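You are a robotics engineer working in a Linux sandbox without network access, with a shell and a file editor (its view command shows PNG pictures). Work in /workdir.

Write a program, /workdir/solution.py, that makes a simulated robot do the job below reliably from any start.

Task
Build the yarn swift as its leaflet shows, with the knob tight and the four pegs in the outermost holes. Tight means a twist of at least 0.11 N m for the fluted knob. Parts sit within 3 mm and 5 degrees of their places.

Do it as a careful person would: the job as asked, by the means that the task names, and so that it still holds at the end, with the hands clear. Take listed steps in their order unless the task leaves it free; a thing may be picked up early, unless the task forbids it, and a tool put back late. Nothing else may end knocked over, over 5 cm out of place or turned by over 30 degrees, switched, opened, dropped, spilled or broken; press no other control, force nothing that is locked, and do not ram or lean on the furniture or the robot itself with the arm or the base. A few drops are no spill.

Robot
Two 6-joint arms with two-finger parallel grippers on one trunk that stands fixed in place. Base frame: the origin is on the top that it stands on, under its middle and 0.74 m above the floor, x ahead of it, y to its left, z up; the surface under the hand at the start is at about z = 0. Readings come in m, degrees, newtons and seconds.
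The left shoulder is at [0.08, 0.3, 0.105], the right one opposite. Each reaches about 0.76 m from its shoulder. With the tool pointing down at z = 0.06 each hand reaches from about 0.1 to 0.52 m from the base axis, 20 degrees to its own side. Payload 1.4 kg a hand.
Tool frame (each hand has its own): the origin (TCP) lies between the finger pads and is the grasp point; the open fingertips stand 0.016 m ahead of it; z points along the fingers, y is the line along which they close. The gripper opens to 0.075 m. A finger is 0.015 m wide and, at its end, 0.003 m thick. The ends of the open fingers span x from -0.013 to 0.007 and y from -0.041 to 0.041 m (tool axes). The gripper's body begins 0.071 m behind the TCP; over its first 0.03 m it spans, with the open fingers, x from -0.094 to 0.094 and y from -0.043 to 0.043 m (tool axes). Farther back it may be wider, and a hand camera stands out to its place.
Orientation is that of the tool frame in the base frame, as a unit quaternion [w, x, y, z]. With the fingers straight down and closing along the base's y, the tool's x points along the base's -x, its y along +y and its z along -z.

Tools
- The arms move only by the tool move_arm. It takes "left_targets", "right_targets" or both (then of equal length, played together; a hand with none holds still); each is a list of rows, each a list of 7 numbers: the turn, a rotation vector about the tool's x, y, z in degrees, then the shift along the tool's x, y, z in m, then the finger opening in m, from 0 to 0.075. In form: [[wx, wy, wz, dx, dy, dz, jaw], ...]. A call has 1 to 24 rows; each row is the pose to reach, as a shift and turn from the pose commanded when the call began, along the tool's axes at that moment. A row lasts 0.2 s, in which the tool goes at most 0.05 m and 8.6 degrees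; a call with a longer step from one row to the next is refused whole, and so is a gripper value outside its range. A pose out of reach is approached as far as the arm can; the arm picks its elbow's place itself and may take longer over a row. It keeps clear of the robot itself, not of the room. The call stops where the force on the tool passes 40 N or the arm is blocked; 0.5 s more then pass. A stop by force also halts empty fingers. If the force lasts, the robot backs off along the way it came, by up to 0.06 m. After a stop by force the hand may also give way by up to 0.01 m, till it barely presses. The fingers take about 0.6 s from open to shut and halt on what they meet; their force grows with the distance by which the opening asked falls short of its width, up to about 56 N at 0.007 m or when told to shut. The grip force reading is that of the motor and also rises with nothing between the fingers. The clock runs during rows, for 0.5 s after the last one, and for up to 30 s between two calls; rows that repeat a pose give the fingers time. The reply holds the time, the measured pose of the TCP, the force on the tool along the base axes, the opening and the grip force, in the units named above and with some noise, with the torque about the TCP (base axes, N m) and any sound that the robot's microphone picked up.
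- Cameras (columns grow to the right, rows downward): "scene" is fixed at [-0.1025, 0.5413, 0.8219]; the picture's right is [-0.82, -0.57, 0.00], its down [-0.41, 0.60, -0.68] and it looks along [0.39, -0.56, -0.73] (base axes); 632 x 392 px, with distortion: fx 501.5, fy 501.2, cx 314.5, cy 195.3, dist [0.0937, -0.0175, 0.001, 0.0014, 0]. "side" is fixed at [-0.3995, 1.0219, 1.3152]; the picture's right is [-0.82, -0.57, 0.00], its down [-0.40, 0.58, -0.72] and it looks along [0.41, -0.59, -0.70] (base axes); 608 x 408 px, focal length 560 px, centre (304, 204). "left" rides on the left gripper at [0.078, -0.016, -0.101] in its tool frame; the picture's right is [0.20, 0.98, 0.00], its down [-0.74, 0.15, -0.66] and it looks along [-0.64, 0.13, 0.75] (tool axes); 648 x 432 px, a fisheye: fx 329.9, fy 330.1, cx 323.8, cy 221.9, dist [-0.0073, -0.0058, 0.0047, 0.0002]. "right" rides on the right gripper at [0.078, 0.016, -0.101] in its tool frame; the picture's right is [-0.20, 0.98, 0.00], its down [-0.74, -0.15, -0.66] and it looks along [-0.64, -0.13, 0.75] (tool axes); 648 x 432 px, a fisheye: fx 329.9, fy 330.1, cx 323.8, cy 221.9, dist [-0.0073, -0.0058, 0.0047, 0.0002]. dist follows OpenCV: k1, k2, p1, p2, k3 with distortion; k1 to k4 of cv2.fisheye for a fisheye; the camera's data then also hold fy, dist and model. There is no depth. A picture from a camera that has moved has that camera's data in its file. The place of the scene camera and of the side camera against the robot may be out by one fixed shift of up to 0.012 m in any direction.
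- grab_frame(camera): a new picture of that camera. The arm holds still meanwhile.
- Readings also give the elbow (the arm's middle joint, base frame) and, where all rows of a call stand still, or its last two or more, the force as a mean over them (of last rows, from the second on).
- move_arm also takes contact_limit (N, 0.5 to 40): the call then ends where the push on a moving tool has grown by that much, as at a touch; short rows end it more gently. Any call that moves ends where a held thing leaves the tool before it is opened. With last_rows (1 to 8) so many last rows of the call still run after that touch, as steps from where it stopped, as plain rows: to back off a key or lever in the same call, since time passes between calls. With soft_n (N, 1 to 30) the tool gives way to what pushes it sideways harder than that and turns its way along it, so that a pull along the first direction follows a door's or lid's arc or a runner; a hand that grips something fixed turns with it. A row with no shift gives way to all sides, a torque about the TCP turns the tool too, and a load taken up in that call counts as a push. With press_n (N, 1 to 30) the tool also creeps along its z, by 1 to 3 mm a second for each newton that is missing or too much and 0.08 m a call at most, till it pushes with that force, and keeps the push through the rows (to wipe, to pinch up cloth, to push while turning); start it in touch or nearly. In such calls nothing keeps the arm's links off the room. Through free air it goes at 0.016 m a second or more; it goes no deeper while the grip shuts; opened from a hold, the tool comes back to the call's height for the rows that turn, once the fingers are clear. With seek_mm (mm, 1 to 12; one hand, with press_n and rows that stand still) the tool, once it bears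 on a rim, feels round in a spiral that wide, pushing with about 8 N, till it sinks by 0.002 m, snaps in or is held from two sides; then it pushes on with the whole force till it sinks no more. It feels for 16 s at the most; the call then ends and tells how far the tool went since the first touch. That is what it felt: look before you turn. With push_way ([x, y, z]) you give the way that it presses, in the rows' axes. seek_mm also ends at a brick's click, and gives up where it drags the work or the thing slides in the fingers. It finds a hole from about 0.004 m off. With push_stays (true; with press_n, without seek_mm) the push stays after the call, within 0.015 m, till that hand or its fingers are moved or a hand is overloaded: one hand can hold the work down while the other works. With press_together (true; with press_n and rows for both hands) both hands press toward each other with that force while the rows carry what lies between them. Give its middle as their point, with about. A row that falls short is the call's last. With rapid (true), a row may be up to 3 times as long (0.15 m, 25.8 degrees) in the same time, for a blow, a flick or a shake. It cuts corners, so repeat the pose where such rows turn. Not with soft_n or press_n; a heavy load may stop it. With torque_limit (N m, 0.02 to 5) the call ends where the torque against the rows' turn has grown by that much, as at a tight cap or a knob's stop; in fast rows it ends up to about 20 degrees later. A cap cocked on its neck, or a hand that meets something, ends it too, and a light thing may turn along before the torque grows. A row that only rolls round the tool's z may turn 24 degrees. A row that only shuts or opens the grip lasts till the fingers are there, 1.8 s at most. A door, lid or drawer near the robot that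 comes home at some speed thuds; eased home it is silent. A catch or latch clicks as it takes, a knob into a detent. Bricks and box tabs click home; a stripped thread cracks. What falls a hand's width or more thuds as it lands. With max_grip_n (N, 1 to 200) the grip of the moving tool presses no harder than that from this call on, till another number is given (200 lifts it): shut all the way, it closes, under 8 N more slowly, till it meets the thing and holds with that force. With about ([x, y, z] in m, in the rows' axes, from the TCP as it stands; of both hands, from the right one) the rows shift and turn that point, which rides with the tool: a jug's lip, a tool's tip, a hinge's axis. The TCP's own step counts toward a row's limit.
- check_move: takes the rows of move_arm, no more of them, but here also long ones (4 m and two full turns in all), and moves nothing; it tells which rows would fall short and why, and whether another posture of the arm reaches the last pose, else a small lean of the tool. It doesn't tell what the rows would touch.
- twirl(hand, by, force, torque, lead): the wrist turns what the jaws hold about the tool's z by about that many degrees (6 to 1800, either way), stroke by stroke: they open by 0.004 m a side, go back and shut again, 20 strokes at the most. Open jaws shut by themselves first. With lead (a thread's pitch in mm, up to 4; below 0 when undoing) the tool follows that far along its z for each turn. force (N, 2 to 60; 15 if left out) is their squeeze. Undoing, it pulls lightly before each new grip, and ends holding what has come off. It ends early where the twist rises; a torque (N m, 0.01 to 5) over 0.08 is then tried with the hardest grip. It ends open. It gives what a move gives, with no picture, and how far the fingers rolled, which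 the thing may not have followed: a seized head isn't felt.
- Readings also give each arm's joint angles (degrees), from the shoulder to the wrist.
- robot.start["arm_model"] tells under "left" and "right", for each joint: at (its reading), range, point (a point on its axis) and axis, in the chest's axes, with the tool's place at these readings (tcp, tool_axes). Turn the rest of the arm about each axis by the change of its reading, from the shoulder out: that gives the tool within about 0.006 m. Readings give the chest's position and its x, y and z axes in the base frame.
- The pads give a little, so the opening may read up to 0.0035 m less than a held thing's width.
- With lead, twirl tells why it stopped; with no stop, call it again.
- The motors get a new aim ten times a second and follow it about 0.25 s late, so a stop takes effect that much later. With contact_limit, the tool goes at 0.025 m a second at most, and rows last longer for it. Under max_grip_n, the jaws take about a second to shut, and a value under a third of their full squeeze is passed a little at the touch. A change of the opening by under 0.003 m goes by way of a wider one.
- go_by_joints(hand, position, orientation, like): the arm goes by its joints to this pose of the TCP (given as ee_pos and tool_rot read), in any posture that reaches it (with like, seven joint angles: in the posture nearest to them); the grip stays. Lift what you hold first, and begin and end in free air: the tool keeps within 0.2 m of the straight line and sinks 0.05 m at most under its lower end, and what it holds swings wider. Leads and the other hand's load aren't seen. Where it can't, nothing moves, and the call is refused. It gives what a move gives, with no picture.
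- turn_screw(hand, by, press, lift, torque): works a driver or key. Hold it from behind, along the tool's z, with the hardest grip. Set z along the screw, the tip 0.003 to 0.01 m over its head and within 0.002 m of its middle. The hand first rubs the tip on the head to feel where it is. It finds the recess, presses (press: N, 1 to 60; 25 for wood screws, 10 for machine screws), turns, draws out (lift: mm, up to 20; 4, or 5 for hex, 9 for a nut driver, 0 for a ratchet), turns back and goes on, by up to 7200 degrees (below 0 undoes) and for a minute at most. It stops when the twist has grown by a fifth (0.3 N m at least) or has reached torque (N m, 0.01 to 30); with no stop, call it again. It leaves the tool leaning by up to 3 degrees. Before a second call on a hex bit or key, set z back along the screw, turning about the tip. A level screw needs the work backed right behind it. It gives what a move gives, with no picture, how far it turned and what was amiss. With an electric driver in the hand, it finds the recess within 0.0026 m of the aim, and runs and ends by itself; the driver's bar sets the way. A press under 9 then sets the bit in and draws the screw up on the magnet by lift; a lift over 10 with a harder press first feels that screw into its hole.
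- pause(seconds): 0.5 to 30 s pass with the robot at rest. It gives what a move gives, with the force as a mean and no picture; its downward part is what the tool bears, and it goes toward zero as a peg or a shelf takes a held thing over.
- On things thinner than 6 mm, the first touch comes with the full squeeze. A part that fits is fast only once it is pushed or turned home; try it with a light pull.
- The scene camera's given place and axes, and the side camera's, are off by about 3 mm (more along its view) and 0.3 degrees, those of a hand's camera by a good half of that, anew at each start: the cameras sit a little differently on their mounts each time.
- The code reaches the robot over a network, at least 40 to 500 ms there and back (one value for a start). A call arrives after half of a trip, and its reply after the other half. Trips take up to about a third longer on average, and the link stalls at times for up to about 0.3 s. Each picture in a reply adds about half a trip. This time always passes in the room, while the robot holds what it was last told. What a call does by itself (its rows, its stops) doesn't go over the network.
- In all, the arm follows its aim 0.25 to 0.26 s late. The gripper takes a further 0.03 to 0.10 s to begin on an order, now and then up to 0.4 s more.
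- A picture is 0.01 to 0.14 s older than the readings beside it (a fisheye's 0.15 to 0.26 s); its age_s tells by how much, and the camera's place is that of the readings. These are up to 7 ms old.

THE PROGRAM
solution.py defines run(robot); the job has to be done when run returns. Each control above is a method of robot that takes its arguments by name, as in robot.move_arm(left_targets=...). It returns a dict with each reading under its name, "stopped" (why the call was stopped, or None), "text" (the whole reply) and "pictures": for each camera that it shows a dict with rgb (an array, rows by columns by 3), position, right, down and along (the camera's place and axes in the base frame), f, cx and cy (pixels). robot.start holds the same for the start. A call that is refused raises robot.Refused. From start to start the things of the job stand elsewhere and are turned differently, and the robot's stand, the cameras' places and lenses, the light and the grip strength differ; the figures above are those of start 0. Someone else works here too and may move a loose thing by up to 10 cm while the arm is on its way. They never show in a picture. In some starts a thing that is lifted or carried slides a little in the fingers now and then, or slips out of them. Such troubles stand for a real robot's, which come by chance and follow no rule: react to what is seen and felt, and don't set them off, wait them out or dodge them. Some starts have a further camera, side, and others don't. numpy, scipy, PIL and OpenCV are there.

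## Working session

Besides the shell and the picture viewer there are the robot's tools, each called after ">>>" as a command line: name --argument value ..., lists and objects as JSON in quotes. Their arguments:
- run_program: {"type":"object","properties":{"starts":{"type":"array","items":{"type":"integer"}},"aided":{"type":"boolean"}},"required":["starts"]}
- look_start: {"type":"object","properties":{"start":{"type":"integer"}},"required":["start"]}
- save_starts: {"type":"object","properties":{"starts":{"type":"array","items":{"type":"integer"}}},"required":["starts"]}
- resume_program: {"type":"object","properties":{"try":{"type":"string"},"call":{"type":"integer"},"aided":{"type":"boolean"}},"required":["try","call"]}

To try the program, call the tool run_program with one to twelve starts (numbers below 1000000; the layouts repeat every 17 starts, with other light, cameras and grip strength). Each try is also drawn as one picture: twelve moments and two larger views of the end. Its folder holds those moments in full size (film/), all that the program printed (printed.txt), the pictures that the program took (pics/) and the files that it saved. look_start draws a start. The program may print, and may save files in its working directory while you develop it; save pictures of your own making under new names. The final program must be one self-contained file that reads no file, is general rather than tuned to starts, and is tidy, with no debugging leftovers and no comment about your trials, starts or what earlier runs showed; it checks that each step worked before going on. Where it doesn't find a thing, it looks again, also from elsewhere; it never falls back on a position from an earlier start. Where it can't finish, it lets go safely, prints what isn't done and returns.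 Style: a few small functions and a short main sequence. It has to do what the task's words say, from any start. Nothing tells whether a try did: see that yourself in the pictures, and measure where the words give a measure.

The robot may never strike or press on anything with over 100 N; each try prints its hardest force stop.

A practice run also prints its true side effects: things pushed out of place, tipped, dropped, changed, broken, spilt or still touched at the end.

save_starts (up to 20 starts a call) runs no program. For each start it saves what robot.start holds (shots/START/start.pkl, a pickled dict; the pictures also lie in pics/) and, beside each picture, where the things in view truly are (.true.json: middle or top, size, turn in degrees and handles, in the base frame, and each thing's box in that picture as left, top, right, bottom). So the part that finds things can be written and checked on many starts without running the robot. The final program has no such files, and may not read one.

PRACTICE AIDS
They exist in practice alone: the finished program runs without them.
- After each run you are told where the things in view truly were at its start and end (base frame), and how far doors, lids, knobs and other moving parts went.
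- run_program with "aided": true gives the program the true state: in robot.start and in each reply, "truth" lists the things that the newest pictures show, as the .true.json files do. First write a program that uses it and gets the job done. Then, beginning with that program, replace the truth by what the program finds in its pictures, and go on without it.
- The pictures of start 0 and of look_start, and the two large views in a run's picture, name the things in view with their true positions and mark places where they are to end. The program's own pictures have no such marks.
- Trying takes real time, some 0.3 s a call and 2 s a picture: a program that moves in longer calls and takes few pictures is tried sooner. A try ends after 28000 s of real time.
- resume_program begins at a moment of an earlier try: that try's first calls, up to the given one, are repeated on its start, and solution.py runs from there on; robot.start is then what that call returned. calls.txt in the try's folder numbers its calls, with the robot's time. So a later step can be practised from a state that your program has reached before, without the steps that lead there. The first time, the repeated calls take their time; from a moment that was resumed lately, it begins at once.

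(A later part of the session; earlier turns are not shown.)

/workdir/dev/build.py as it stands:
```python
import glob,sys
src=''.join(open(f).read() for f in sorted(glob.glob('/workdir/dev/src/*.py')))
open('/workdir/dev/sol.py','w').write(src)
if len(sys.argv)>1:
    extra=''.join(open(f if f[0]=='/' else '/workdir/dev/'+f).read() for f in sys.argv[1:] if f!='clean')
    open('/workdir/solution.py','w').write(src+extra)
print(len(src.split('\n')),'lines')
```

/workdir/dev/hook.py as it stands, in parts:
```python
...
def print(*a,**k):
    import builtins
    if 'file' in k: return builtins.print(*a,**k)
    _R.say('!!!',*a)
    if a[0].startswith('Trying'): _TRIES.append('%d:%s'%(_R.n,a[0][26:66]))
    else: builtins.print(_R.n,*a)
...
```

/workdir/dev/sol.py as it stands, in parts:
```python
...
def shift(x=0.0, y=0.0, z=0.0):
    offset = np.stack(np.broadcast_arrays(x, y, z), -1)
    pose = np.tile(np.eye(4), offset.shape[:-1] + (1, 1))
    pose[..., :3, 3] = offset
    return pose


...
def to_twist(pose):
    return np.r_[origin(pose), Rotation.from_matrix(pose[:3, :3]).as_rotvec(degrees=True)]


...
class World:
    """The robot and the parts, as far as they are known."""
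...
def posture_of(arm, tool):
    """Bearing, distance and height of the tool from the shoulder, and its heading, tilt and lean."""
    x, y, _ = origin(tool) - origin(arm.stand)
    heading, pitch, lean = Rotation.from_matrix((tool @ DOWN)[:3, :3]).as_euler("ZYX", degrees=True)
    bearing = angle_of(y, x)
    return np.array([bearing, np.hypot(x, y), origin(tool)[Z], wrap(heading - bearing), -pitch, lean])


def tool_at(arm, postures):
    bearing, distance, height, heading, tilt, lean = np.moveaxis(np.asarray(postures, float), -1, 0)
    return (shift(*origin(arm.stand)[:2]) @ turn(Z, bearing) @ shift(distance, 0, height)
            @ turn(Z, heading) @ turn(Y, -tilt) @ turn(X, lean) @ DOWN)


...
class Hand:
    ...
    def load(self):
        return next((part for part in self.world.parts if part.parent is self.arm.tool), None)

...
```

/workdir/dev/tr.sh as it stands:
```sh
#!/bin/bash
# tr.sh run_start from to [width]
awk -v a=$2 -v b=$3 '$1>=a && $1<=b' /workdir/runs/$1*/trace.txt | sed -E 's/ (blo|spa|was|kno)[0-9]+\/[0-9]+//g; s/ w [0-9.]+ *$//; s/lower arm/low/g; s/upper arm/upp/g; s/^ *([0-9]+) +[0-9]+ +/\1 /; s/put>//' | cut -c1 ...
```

```bash
cd /workdir/dev; grep -E '!!!|===' /workdir/runs/023_start56/trace.txt | cut -c1-170 | head -30; ./tr.sh 023_start56 66 100 200
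```

```text
 28    40 === PICK spacer right [416.6 -92.8 -0.0] posture [30.16 0.41 0.02 -0.22 10.00 -0.01]
 39    68 === PUT spacer right [261.4 -28.6 26.1] posture [53.40 0.34 0.05 -22.55 10.81 -0.04]
 60    95 === PICK foot left [262.9 -30.8 0.6] posture [-58.47 0.39 0.07 -1.73 10.13 0.00]
 74   134 === PUT foot left [247.9 -45.8 0.0] posture [-61.49 0.39 0.07 0.92 9.88 0.22]
 89   150 === PICK lower arm left [140.7 236.2 -0.2] posture [-9.90 0.13 0.02 54.68 -0.05 -0.10]
 98   173 !!! Trying again, because the left arm was stopped (stopped in row 2 (left hand): the force on the tool passed its limit at 40 N (the readings are from after th
 99   174 === PUT lower arm left [245.7 -42.6 48.0] posture [-53.42 0.36 0.07 113.43 0.02 0.00]
126   219 === PICK upper arm right [489.0 -246.6 -0.0] posture [9.88 0.46 0.02 40.93 10.02 -0.12]
136   237 === PUT upper arm right [245.1 -43.0 48.4] posture [48.47 0.32 0.07 -78.43 11.37 1.09]
181   358 !!! Trying again, because the foot is not to be found.
181   358 === PUT upper arm right [249.7 -42.1 48.6] posture [48.13 0.33 0.07 -74.48 16.77 1.22]
184   373 !!! Trying again, because the lower arm is not where it was.
185   380 === PUT upper arm right [249.3 -41.5 48.6] posture [48.64 0.33 0.07 -63.05 16.92 1.18]
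208   432 !!! Trying again, because the foot had to be looked for.
208   432 === PUT upper arm right [250.5 -42.2 48.0] posture [48.80 0.34 0.07 -55.65 17.19 -0.13]
234   498 !!! Trying again, because the foot had to be looked for.
234   498 === PUT upper arm right [320.0 -400.0 0.0] posture [-17.66 0.30 0.02 33.83 22.63 0.68]
248   529 === PICK upper arm right [321.9 -398.5 0.0] posture [-17.07 0.31 0.02 32.58 9.94 -0.01]
259   543 === PUT upper arm right [249.5 -41.8 48.0] posture [49.29 0.34 0.07 -48.02 10.51 0.19]
260   546 !!! Trying again, because the right arm was stopped (stopped in row 8 (right hand): the held thing left the tool; the commanded pose is now the measured one).
264   550 === PICK upper arm right [347.8 -381.7 0.1] posture [-19.15 0.27 0.02 30.55 10.01 -0.06]
275   566 !!! Trying again, because the upper arm does not lie well in the hand.
279   574 === PICK upper arm right [343.9 -381.9 0.0] posture [-13.41 0.32 0.02 25.65 0.01 -0.03]
287   585 === PUT upper arm right [251.4 -43.1 48.1] posture [48.99 0.34 0.07 -50.04 0.79 0.37]
288   588 !!! Trying again, because the right arm was stopped (stopped in row 8 (right hand): the held thing left the tool; the commanded pose is now the measured one).
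291   592 === PICK upper arm right [361.4 -376.8 0.0] posture [-11.79 0.34 0.02 25.14 9.91 -0.06]
301   606 === PUT upper arm right [249.3 -42.8 48.1] posture [49.20 0.34 0.07 -49.80 10.38 0.66]
347   760 !!! Trying again, because the foot is not to be found.
347   760 === PUT upper arm right [249.5 -41.5 48.3] posture [49.31 0.34 0.07 -47.87 18.36 0.81]
349   770 !!! Trying again, because the lower arm is not where it was.
66 l pick>settle 4 tcp [262.9 -32.6 76.0] lag [0.1 -0.3 0.8 -0.5 -0.1 0.1] miss [0.2 -1.4 1.3]
67 l pick>settle 4 tcp [263.1 -31.9 75.6] lag [0.0 -0.3 0.6 -0.5 0.0 0.0] miss [0.3 -0.7 1.0]
68 l pick>set_jaw 3 tcp [263.2 -32.4 75.4] lag [-0.0 -0.4 0.8 -0.6 0.2 -0.0] miss [0.3 -1.2 0.8]
69 l pick>settle 5 tcp [260.9 -28.5 86.6] lag [0.1 -2.9 -2.2 1.4 0.0 0.1] miss [-2.1 2.3 -27.2]
70 l pick>settle 4 tcp [262.0 -30.0 89.6] lag [0.0 -2.9 -1.4 1.1 0.1 0.1] miss [-1.1 0.8 -24.2]
71 l pick>settle 4 tcp [262.3 -30.4 97.9] lag [-0.0 -3.8 -1.3 0.8 0.2 -0.0] miss [-0.7 0.5 -16.0]
72 l pick>settle 4 tcp [262.6 -29.5 106.3] lag [-0.1 -4.0 -1.1 0.3 0.2 -0.1] miss [-0.4 1.5 -7.9]
73 l pick>settle 4 tcp [262.3 -29.4 108.5] lag [-0.1 -3.7 -1.6 0.5 0.2 -0.1] miss [-0.6 1.7 -5.9]
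74 LOOK pick foo*100/40 upp96/52 guess 0 0.97 inhand [13.4 -0.2 72.7] foot err [1.8 -0.7 1.5] tilt 1.2/1
74 === PUT foot left [247.9 -45.8 0.0] posture [-61.49 0.39 0.07 0.92 9.88 0.22]
75 l travel 4 tcp [246.2 -43.7 106.3] lag [-0.1 -2.9 -2.3 0.6 0.3 0.0] miss [-2.1 2.9 -3.6]
76 LOOK align foo*100/40 upp96/52 guess 0 0.99 inhand [13.5 -0.2 72.5] off [-2.7 3.8 32.3] foot err [1.6 -0.6 1.3] tilt 0.9/1
77 l align>settle 3 tcp [246.3 -43.8 96.1] lag [0.0 -3.3 -1.7 0.2 0.0 0.1] miss [-1.9 2.6 -3.5]
78 l align>settle 4 tcp [246.7 -44.5 96.1] lag [-0.0 -3.2 -1.7 0.4 0.2 0.1] miss [-1.5 2.0 -3.5]
79 l align>settle 4 tcp [247.7 -45.3 97.2] lag [-0.1 -3.2 -1.9 0.5 0.2 0.1] miss [-0.5 1.2 -2.5]
80 LOOK align foo*100/40 upp100/40 guess 0 0.96 inhand [13.5 -0.2 72.4] off [-1.2 1.8 22.9] foot err [2.0 -0.5 0.9] tilt 0.6/1
81 l align>settle 3 tcp [247.4 -45.4 96.6] lag [-0.0 -3.3 -1.8 0.4 0.2 -0.1] miss [-0.8 1.1 -2.9]
82 l slide_down 4 tcp [246.8 -44.5 79.0] lag [-0.0 -3.4 -1.8 0.2 0.3 -0.1] miss [-1.5 2.1 -3.6]
83 LOOK slide_down foo*100/40 upp100/32 guess 0 0.94 inhand [13.6 -0.2 72.4] off [-2.2 3.1 5.2] foot err [2.2 -1.4 1.2] tilt 1.0/1
84 l slide_down 4 tcp [245.9 -43.5 74.8] lag [-0.0 -2.8 -1.0 -1.1 0.3 -0.2] miss [-2.3 3.1 4.3]
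85 LOOK slide_down foo*100/40 upp100/31 guess 0 0.98 inhand [12.9 -0.3 72.7] off [-2.5 3.4 1.1] foot err [1.6 -0.6 1.1] tilt 0.3/0
86 l  3 tcp [245.8 -43.1 75.1] lag [-0.0 -3.1 -1.4 0.2 0.1 -0.1] miss [-0.2 0.3 0.3]
87 l set_jaw 3 tcp [248.9 -48.7 100.7] lag [-0.0 -0.1 -0.1 0.2 0.1 -0.1] miss [3.0 -4.9 24.6]
88 l rise 5 tcp [248.4 -47.9 137.8] lag [-0.0 0.4 -0.4 0.2 0.0 -0.0] miss [-0.6 0.9 0.8]
89 LOOK check_seat foo100/40 upp96/58 foot err [1.7 -1.6 0.0] tilt 0.0/0
89 === PICK low left [140.7 236.2 -0.2] posture [-9.90 0.13 0.02 54.68 -0.05 -0.10]
90 l pick>travel 19 tcp [184.1 278.6 69.0] lag [0.2 -0.0 0.3 -0.1 -0.1 -0.3] miss [0.5 0.1 1.0]
91 LOOK pick low96/103 peg93/40 low err [1.2 -1.1 -0.2] tilt 0.1/0 yaw -0.2
92 l pick>settle 4 tcp [183.1 277.9 43.9] lag [0.3 0.4 0.0 -0.1 -0.1 -0.0] miss [0.2 -0.2 0.8]
93 LOOK pick low94/98 peg85/40 low err [1.4 -0.9 -0.2] tilt 0.1/0 yaw -0.4
94 l pick>settle 4 tcp [183.8 278.6 18.5] lag [-0.1 0.1 0.1 -0.0 -0.1 0.1] miss [0.7 0.4 0.5]
95 l pick>set_jaw 3 tcp [182.9 278.5 17.8] lag [-0.1 -0.0 -0.0 0.0 -0.0 -0.1] miss [-0.2 0.3 -0.2]
96 l pick>settle 6 tcp [182.8 279.6 44.5] lag [0.0 -1.4 -4.6 5.8 -0.5 0.2] miss [-0.3 1.2 -23.4]
97 l pick>settle 4 tcp [182.8 279.6 44.5] lag [0.0 -1.4 -4.5 5.8 -0.5 0.2] miss [-0.4 1.2 -23.2]
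98 l pick>settle 4 tcp [185.2 279.4 40.9] lag [0.3 -3.3 -6.3 8.4 -0.9 0.4] miss [1.9 1.0 -26.9] w 33.7 stopped in row 2 (left hand): the force on the tool passed its limit at 40 N (the readings are fr
98 !!! Trying again, because the left arm was stopped (stopped in row 2 (left hand): the force on the tool passed its limit at 40 N (the readings are from after the stop); the commanded pose is now th
99 l recover>rise 6 tcp [185.4 280.3 41.5] lag [-0.1 -2.0 -9.1 10.9 -0.5 0.5] miss [0.0 0.7 -36.5] w 33.7 stopped in row 4 (left hand): the force on the tool passed its limit at 40 N (the readings are
99 === PUT low left [245.7 -42.6 48.0] posture [-53.42 0.36 0.07 113.43 0.02 0.00]
100 l travel 21 tcp [213.7 35.9 186.9] lag [-0.1 -0.4 0.6 -0.9 0.1 -0.5] miss [-3.2 3.1 12.3]
```

```bash
cd /workdir/dev; export OMP_NUM_THREADS=1 OPENBLAS_NUM_THREADS=1; cat > /tmp/a.py <<'E'
import pickle,numpy as np
st,log=pickle.load(open('/workdir/runs/023_start56/log.pkl','rb'))
for n in list(range(64,100)):
    k,kw,r=log[n-1]
    if k=='move_arm':
        t=[t for t in r.get('truth',[]) if t['name']=='swift foot']
        print(n,r['left_wrist_force'],r['left_wrist_torque'],r['left_gripper_width'],t and t[0]['centre'])
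print([t for t in st['truth'] if t['name'] in('swift foot','lower swift arm')])
for n in (91,96,98,100):
    print(n,[t for t in log[n-1][2].get('truth',[]) if t['name']=='lower swift arm'])
E
python /tmp/a.py; ls /workdir/runs/023_start56/pics | head -20; ls /workdir/shots/5/pics
```

```text
64 [1.3, -1.6, 0.9] [-0.02, 0.0, 0.01] 0.0401 [0.261, -0.03, 0.045]
66 [1.6, 0.2, 0.8] [0.03, 0.03, -0.03] 0.0401 [0.261, -0.03, 0.045]
67 [0.6, -2.7, 1.7] [-0.03, -0.02, -0.03] 0.0401 [0.261, -0.03, 0.045]
68 [0.7, -0.8, 0.2] [0.15, -0.12, -0.03] 0.0095 [0.261, -0.03, 0.045]
69 [-1.4, 2.3, -11.9] [0.02, 0.08, 0.05] 0.0095 [0.258, -0.026, 0.055]
70 [0.7, -0.3, -10.4] [0.05, 0.06, 0.02] 0.0095 [0.259, -0.027, 0.058]
71 [-0.8, 2.2, -12.2] [0.06, 0.09, 0.01] 0.0095 [0.26, -0.028, 0.067]
72 [2.0, -4.0, -10.6] [0.05, 0.09, -0.01] 0.0095 [0.26, -0.027, 0.075]
73 [0.8, -1.8, -11.4] [0.05, 0.14, 0.01] 0.0095 [0.26, -0.027, 0.077]
75 [-1.4, 1.9, -12.3] [0.05, 0.03, 0.0] 0.0095 [0.244, -0.042, 0.076]
77 [0.2, -0.5, -11.2] [0.05, 0.08, 0.01] 0.0095 [0.244, -0.042, 0.066]
78 [-0.8, -0.5, -10.7] [0.03, 0.06, 0.01] 0.0095 [0.245, -0.043, 0.066]
79 [0.8, -0.8, -11.0] [0.06, 0.06, 0.04] 0.0095 [0.245, -0.044, 0.067]
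81 [0.1, -2.1, -10.7] [0.02, 0.05, 0.03] 0.0095 [0.245, -0.044, 0.067]
82 [-0.2, -0.4, -12.1] [0.09, 0.07, 0.04] 0.0095 [0.244, -0.042, 0.049]
84 [1.7, -2.5, -7.6] [0.22, 0.17, 0.0] 0.0095 [0.244, -0.042, 0.045]
86 [0.1, 0.2, -10.5] [0.0, 0.05, -0.02] 0.0095 [0.244, -0.041, 0.045]
87 [1.4, -1.3, 0.5] [0.01, 0.0, -0.02] 0.0405 [0.244, -0.041, 0.045]
88 [-0.5, 1.4, -1.0] [0.0, 0.01, 0.0] 0.0405 [0.244, -0.041, 0.045]
90 [0.1, 0.7, 0.6] [0.01, 0.05, 0.0] 0.0605 [0.244, -0.041, 0.045]
92 [-0.3, 0.3, 1.4] [-0.01, -0.03, 0.0] 0.0605 [0.244, -0.041, 0.045]
94 [0.6, -0.9, 1.6] [-0.04, 0.0, 0.04] 0.0605 [0.244, -0.041, 0.045]
95 [-0.3, 1.3, 1.3] [0.01, 0.06, 0.01] 0.0337 [0.244, -0.041, 0.045]
96 [-3.9, -2.1, -26.7] [-0.3, -0.11, -0.02] 0.0337 [0.244, -0.041, 0.045]
97 [-4.1, -2.7, -26.9] [-0.29, -0.14, 0.02] 0.0337 [0.244, -0.041, 0.045]
98 [2.1, 0.6, -3.3] [0.02, -0.08, -0.01] 0.0337 [0.244, -0.041, 0.045]
99 [0.8, -2.9, -4.1] [0.2, -0.28, 0.12] 0.0337 [0.244, -0.041, 0.045]
[{'name': 'swift foot', 'centre': [0.261, -0.03, 0.045], 'size': [0.16, 0.16, 0.09], 'yaw': -18.0, 'tilt': 0, 'foot_top_z': [0.0, 0.09]}, {'name': 'lower swift arm', 'centre': [0.139, 0.237, 0.01], 'size': [0.44, 0.034, 0.02], 'yaw': 45.0, 'tilt': 0, 'foot_top_z': [0.0, 0.02]}]
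91 [{'name': 'lower swift arm', 'centre': [0.139, 0.237, 0.01], 'size': [0.44, 0.034, 0.02], 'yaw': 45.0, 'tilt': 0, 'foot_top_z': [0.0, 0.02]}]
96 [{'name': 'lower swift arm', 'centre': [0.142, 0.239, 0.029], 'size': [0.44, 0.034, 0.02], 'yaw': 45.0, 'tilt': 5, 'foot_top_z': [0.0, 0.059]}]
98 [{'name': 'lower swift arm', 'centre': [0.142, 0.239, 0.027], 'size': [0.44, 0.034, 0.02], 'yaw': 45.0, 'tilt': 4, 'foot_top_z': [0.0, 0.054]}]
100 [{'name': 'lower swift arm', 'centre': [0.157, 0.044, 0.165], 'size': [0.44, 0.034, 0.02], 'yaw': -8.0, 'tilt': 15, 'foot_top_z': [0.108, 0.223]}]
000_left.json
000_left.png
000_right.json
000_right.png
000_scene.json
000_scene.png
000_side.json
000_side.png
005_left.json
005_left.png
007_left.json
007_left.png
009_left.json
009_left.png
012_left.json
012_left.png
014_left.json
014_left.png
017_left.json
017_left.png
000_left.json
000_left.png
000_left.true.json
000_right.json
000_right.png
000_right.true.json
000_scene.json
000_scene.png
000_scene.true.json
000_side.json
000_side.png
000_side.true.json
```

```bash
cd /workdir/dev; export OMP_NUM_THREADS=1 OPENBLAS_NUM_THREADS=1; cat > /tmp/a.py <<'E'
import cv2,json,numpy as np
out=[]
for cam,box in (('scene',(100,150,420,392)),('side',(170,160,410,342))):
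    im=cv2.imread(f'/workdir/shots/5/pics/000_{cam}.png'); c=json.load(open(f'/workdir/shots/5/pics/000_{cam}.json'))
    R=np.array([c['right'],c['down'],c['along']]); K=np.array([[c['f'],0,c['cx']],[0,c.get('fy',c['f']),c['cy']],[0,0,1]])
    z=800/(box[2]-box[0]); im=cv2.resize(im[box[1]:box[3],box[0]:box[2]],None,fx=z,fy=z,interpolation=cv2.INTER_CUBIC)
    def P(p):
        q=(np.array(p,float)-c['position'])@R.T; u=cv2.projectPoints(q,np.zeros(3),np.zeros(3),K,np.array(c.get('dist',[0]*5),float))[0][:,0]
        return np.int32((u-box[:2]+0.5)*z)
    for h,col in ((0.058,(0,0,255)),(0.0,(0,255,0))):
        for y in (0.3,-0.3):
            for p in P([[0.06+a*0.036,y+b*0.1,h] for a,b in ((1,1),(1,-1),(-1,-1),(-1,1))]): cv2.circle(im,tuple(map(int,p)),2,col,-1)
    out.append(im[:600])
cv2.imwrite('/tmp/s.png',np.hstack(out))
E
rm -f /tmp/s.png; python /tmp/a.py
```

```text
(no output)
```

View /tmp/s.png

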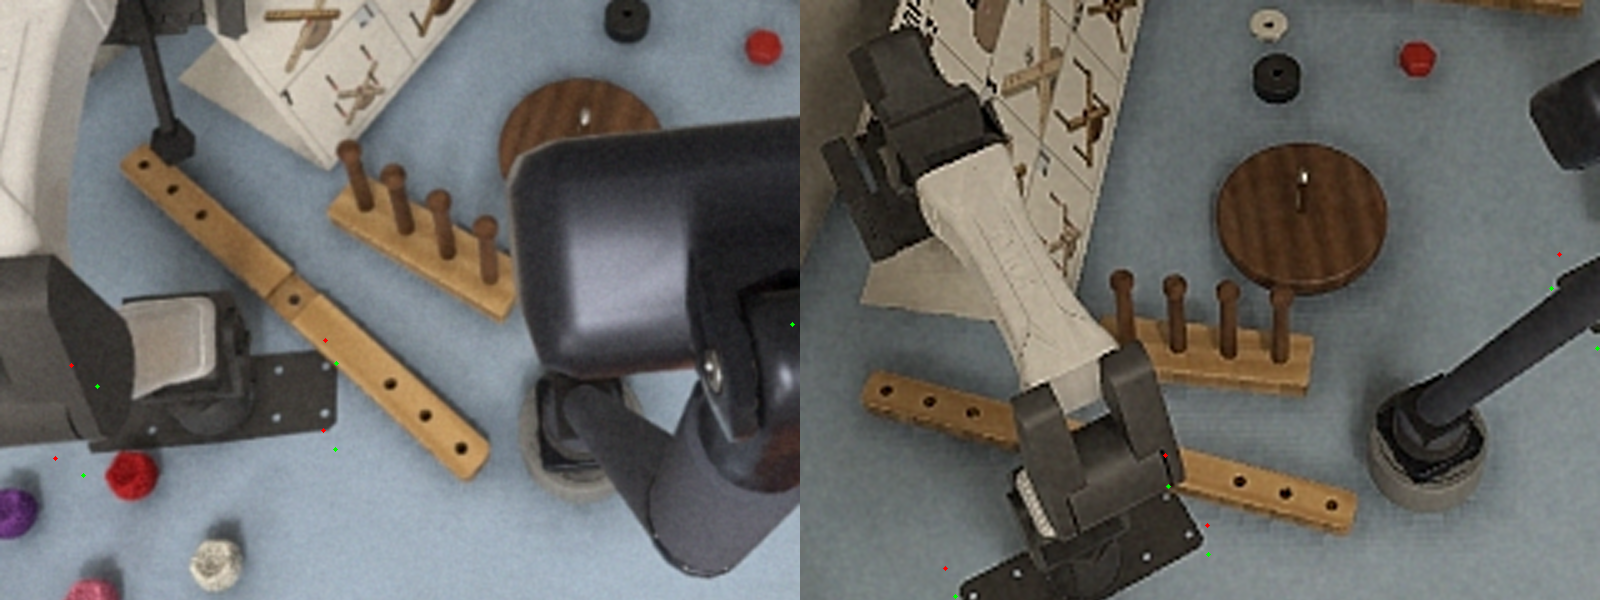

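```bash
cd /workdir/dev; cat > /tmp/a.py <<'E'
import cv2,glob,numpy as np
fs=sorted(glob.glob('/workdir/runs/023_start56/pics/*.png'))
print([f.split('/')[-1] for f in fs[:20]])
ims=[cv2.imread('/workdir/runs/023_start56/pics/'+n) for n in ('009_left.png','012_left.png','022_right.png','024_right.png') ]
print([i is None for i in ims])
E
python /tmp/a.py
```

```text
['000_left.png', '000_right.png', '000_scene.png', '000_side.png', '005_left.png', '007_left.png', '009_left.png', '012_left.png', '014_left.png', '017_left.png', '020_right.png', '023_right.png', '025_right.png', '028_right.png', '030_right.png', '033_right.png', '038_right.png', '040_right.png', '048_right.png', '050_right.png']
[False, False, True, True][ WARN:0@0.046] global loadsave.cpp:275 findDecoder imread_('/workdir/runs/023_start56/pics/022_right.png'): can't open/read file: check file path/integrity
[ WARN:0@0.046] global loadsave.cpp:275 findDecoder imread_('/workdir/runs/023_start56/pics/024_right.png'): can't open/read file: check file path/integrity
```

```bash
cd /workdir/dev; cat > /tmp/a.py <<'E'
import cv2,glob,numpy as np
ims=[cv2.imread('/workdir/runs/023_start56/pics/'+n) for n in ('009_left.png','012_left.png','025_right.png','028_right.png') ]
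cv2.imwrite('/tmp/s.png',np.vstack([np.hstack(ims[:2]),np.hstack(ims[2:])]))
E
rm -f /tmp/s.png; python /tmp/a.py
```

```text
(no output)
```

View /tmp/s.png

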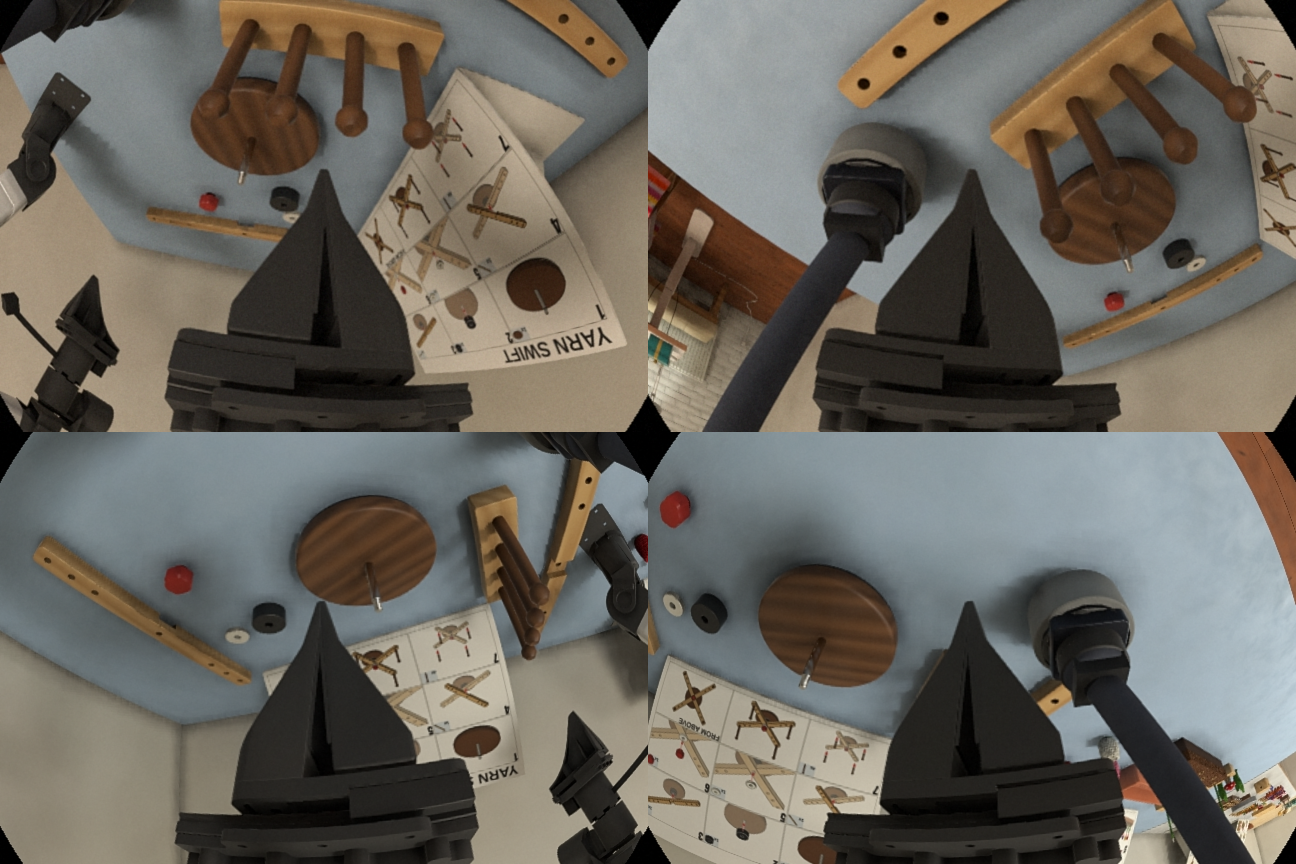

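```bash
cd /workdir/dev; cat > /tmp/a.py <<'E'
import cv2,glob,numpy as np
a=cv2.imread('/workdir/runs/023_start56/pics/025_right.png')[40:200,520:648]; b=cv2.imread('/workdir/runs/023_start56/pics/009_left.png')[60:220,0:128]
f=lambda im:cv2.resize(np.uint8(255*(im/255.)**0.6),None,fx=5,fy=5,interpolation=cv2.INTER_CUBIC)
cv2.imwrite('/tmp/s.png',np.hstack([f(a),f(b)]))
E
rm -f /tmp/s.png; python /tmp/a.py; cat replay.py; cat off.py
```

```text
"""Replays a logged run with the code that made it; keeps a snapshot of the world before each look."""
import sys,glob,pickle,os,importlib.util,copy
sys.path.insert(0,'/workdir/dev')
import numpy as np, cv2
from PIL import Image
from vis import save,grid,crop
np.set_printoptions(precision=4,suppress=True,linewidth=200)
def module(path,name='sol'):
    src=open(path).read().split('# ================================================================ development hook')[0]
    import types; m=types.ModuleType(name); sys.modules[name]=m; exec(compile(src,path,'exec'),m.__dict__); return m
class Done(BaseException): pass
class Robot:
    class Refused(Exception): pass
    def __init__(s,run,stop=10**9):
        s.run=run; s.start,s.log=pickle.load(open(run+'/log.pkl','rb')); s.n=0; s.stop=stop
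        s.pics=sorted(f for f in glob.glob(run+'/pics/*.png') if not os.path.basename(f).startswith('000')); s.k=0
    def _do(s,name):
        if s.n>=min(len(s.log),s.stop): raise Done
        m,kw,r=s.log[s.n]; s.n+=1
        if m!=name: print('desync at',s.n); raise Done
        if name=='grab_frame':
            r=copy.deepcopy(r)
            for c in r['pictures']: r['pictures'][c]['rgb']=np.array(Image.open(s.pics[s.k]).convert('RGB')); s.k+=1
            s.reply=r
        return r
    def move_arm(s,**kw): return s._do('move_arm')
    def grab_frame(s,**kw): return s._do('grab_frame')
def snapshots(run,version,stop=10**9):
    """call number -> pickled (world, arm name, picture, jaw, table tone, truth), just before the picture is digested"""
    m=module(version); R=Robot(run,stop); S={}; snap=m.Hand.snap
    def snap2(h):
        tone=h.view and h.view.table; v=snap(h); room,h.world.room=h.world.room,None
        S[R.n]=pickle.dumps((h.world,h.arm.name,R.pics[R.k-1],{k:x for k,x in R.reply['pictures'][h.arm.name].items() if k!='rgb'},h.width,tone,R.reply.get('truth'))); h.world.room=room; return v
    m.Hand.snap=snap2
    try: m.run(R)
    except Done: pass
    pickle.dump(S,open(run+'/snaps.pkl','wb')); return S
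def state(run,n,m):
    W,name,f,pic,jaw,tone,truth=pickle.loads(pickle.load(open(run+'/snaps.pkl','rb'))[n])
    for p in W.parts: p.become(p.kind)
    pic['rgb']=np.array(Image.open(f).convert('RGB')); arm=[a for a in W.arms if a.name==name][0]
    log=pickle.load(open(run+'/log.pkl','rb'))[1]; arm.latest=arm.read_tool([r for k,kw,r in log[:n] if k=='move_arm'][-1])
    return W,m.View(arm,pic,jaw,tone),pic['rgb'],truth
def draw(view,rgb,traces,k=2):
    im=cv2.resize(rgb,None,fx=k,fy=k,interpolation=cv2.INTER_CUBIC)
    edge=cv2.morphologyEx(np.uint8(cv2.resize(view.clear,None,fx=k,fy=k)<0.5),cv2.MORPH_GRADIENT,np.ones((2,2)))>0; im[edge]=(0,255,255)
    for t in traces:
        for u,a,f in zip(t.pixels,t.agrees(),t.found):
            cv2.circle(im,tuple(int(v) for v in np.round(((u+0.5)*k-0.5)*8)),10 if k>1 else 5,(0,255,0) if a else (255,255,0) if f else (255,0,0),-1,cv2.LINE_AA,3)
    return im
if __name__=='__main__':
    print(len(snapshots(sys.argv[1],sys.argv[2],int(sys.argv[3]) if len(sys.argv)>3 else 10**9)))
import sys,glob,pickle,json,time
sys.path.insert(0,'/workdir/dev')
import numpy as np, cv2
from sol import *
from vis import save,grid,crop
from PIL import Image
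np.set_printoptions(precision=4,suppress=True,linewidth=200)
KIND={'swift foot':'foot','thick spacer':'spacer','nylon washer':'washer','lower swift arm':'lower arm','upper swift arm':'upper arm','swift peg':'peg','fluted knob':'knob','peg block':'block'}
def survey_log(s):
    run=glob.glob(f'/workdir/runs/01[78]_start{s}')[0]
    L=pickle.load(open(run+'/log.pkl','rb'))
    start=pickle.load(open(f'/workdir/shots/{s%17}/start.pkl','rb'))
    pics=[(e[1],e[2]['pictures'][e[1]]) for e in L if e[0]!='move' and e[1]!='scene']
    T=[]
    for e in L:
        for t in e[2].get('truth') or []:
            if not any(t['name']==o['name'] and np.hypot(*(np.array(t['centre'])-o['centre'])[:2])<0.005 for o in T): T.append(t)
    return start,pics,T
def true_pose(t):
    k=KIND.get(t['name'])
    return shift(*t['centre'][:2],t['foot_top_z'][0])@turn(Z,t['yaw']+(90 if k=='block' else 0))
def draw(view,rgb,traces,k=2):
    im=cv2.resize(rgb,None,fx=k,fy=k,interpolation=cv2.INTER_CUBIC)
    im[cv2.resize(view.clear,None,fx=k,fy=k)<0.5]//=2
    for t in traces:
        for u,a,f in zip(t.pixels,t.agrees(),t.found):
            cv2.circle(im,tuple(int(v) for v in np.round(((u+0.5)*k-0.5)*8)),8 if k>1 else 5,(0,255,0) if a else (255,255,0) if f else (255,0,0),-1,cv2.LINE_AA,3)
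    return im
```

View /tmp/s.png

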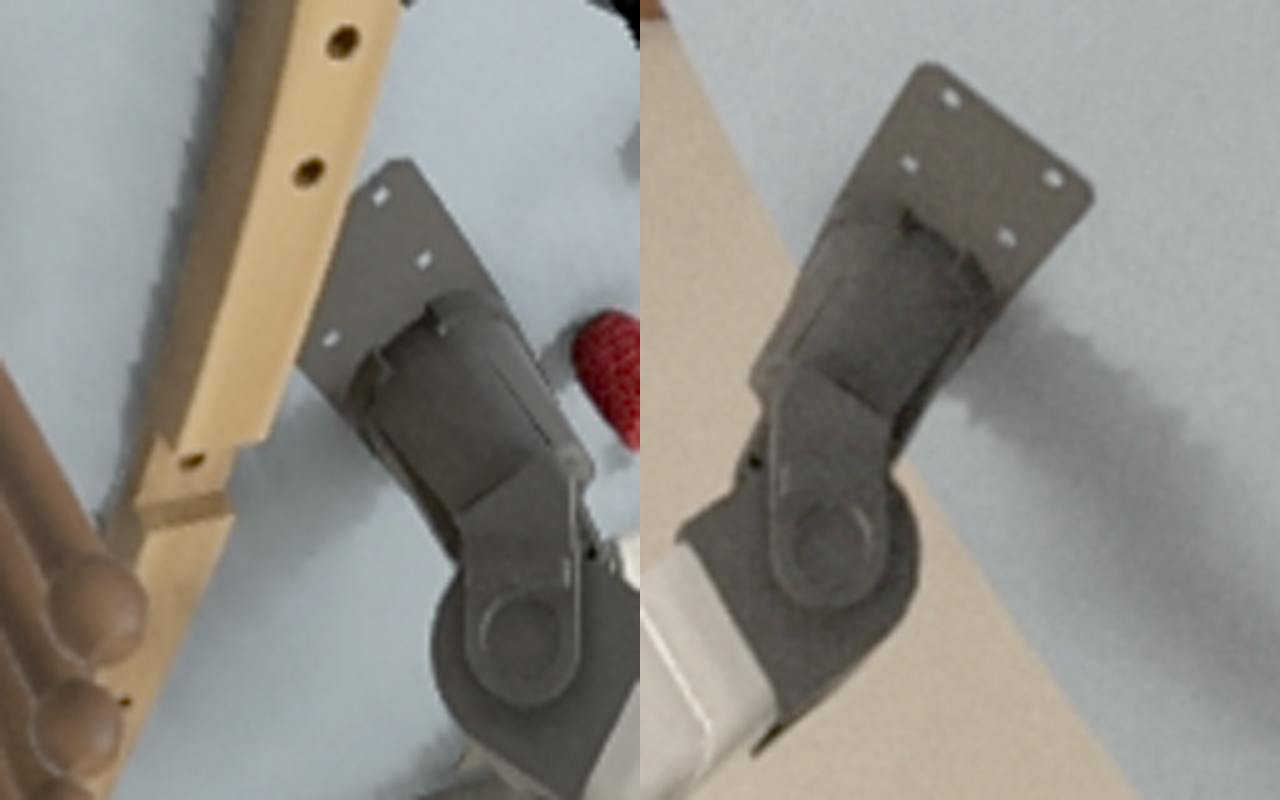

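```bash
cd /workdir/dev; cat > exp_body.py <<'E'

def run(robot):
    import re
    W=World(robot.start); L,Rr=W.arms; out=open('body.txt','w')
    def ask(arm,tools,jaw=0.0):
        rows=[[*np.roll(to_twist(inv(arm.latest)@t),3).tolist(),jaw] for t in tools]
        try: r=robot.check_move(**{arm.name+'_targets':rows}); return r['text']
        except robot.Refused as e: return 'REFUSED '+str(e)
    zs=np.linspace(0.126,0.016,23)
    for x in (0.03,0.06,0.085,0.1,0.115,0.13,0.15):
        for y in (0.16,0.19,0.21,0.24):
            p=posture_of(Rr,shift(x,y,0)); tools=[tool_at(Rr,[40,0.4,0.2,0,30,0])]+[tool_at(Rr,[p[0],p[1],z,0,30,0]) for z in zs]
            out.write('R %.3f %.3f %s\n'%(x,y,ask(Rr,tools).replace('\n',' | ')))
    for b in (-90,-70,-45,-17):
        for d in (0.073,0.09,0.11):
            for tilt in (0,-20,-35):
                tools=[tool_at(L,[b,0.2,0.15,0,0,0])]+[tool_at(L,[b,d,z,0,tilt,0]) for z in zs]
                out.write('L %d %.3f %d %s\n'%(b,d,tilt,ask(L,tools,0.05).replace('\n',' | ')))
    out.close()
E
python build.py exp_body.py
```

```text
1755 lines
```

>>> run_program --starts '[5]'

```text
start 5: the program ran to its end; ended at 9 s after 64 calls; force stops 0; side effects: none; picture: runs/025_start5/film.png
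truly, at the start (base frame, m): swift foot middle [0.261, -0.03, 0.045], turned -18.0 degrees; thick spacer middle [0.415, -0.093, 0.011], turned 52.0 degrees; nylon washer middle [0.483, -0.123, 0.004], turned 105.0 degrees; lower swift arm middle [0.139, 0.237, 0.01], turned 45.0 degrees; upper swift arm middle [0.488, -0.244, 0.01], turned 51.0 degrees; swift peg middle [0.138, 0.065, 0.072], turned -36.0 degrees; swift peg middle [0.165, 0.101, 0.072], turned -36.0 degrees; swift peg middle [0.192, 0.137, 0.072], turned -36.0 degrees; swift peg middle [0.218, 0.173, 0.072], turned -36.0 degrees; fluted knob middle [0.365, -0.225, 0.013], turned 35.0 degrees; leaflet middle [0.492, 0.157, 0.133], turned -38.0 degrees; peg block middle [0.178, 0.119, 0.012], turned -36.0 degrees; tulip bloom middle [0.0, 0.354, 0.02], turned -45.0 degrees; tulip bloom middle [-0.018, 0.442, 0.02], turned -45.0 degrees; tulip bloom middle [-0.071, 0.283, 0.02], turned -45.0 degrees; tulip bloom middle [-0.088, 0.371, 0.02], turned -45.0 degrees
truly, at the end (base frame, m): swift foot middle [0.261, -0.03, 0.045], turned -18.0 degrees; thick spacer middle [0.415, -0.093, 0.011], turned 52.0 degrees; nylon washer middle [0.483, -0.123, 0.004], turned 105.0 degrees; lower swift arm middle [0.139, 0.237, 0.01], turned 45.0 degrees; upper swift arm middle [0.488, -0.244, 0.01], turned 51.0 degrees; swift peg middle [0.138, 0.065, 0.072], turned -36.0 degrees; swift peg middle [0.165, 0.101, 0.072], turned -36.0 degrees; swift peg middle [0.192, 0.137, 0.072], turned -36.0 degrees; swift peg middle [0.218, 0.173, 0.072], turned -36.0 degrees; fluted knob middle [0.365, -0.225, 0.013], turned 35.0 degrees; leaflet middle [0.492, 0.157, 0.133], turned -38.0 degrees; peg block middle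 [0.178, 0.119, 0.012], turned -36.0 degrees; tulip bloom middle [0.0, 0.354, 0.02], turned -45.0 degrees; tulip bloom middle [-0.018, 0.442, 0.02], turned -45.0 degrees; tulip bloom middle [-0.071, 0.283, 0.02], turned -45.0 degrees; tulip bloom middle [-0.088, 0.371, 0.02], turned -45.0 degrees
```

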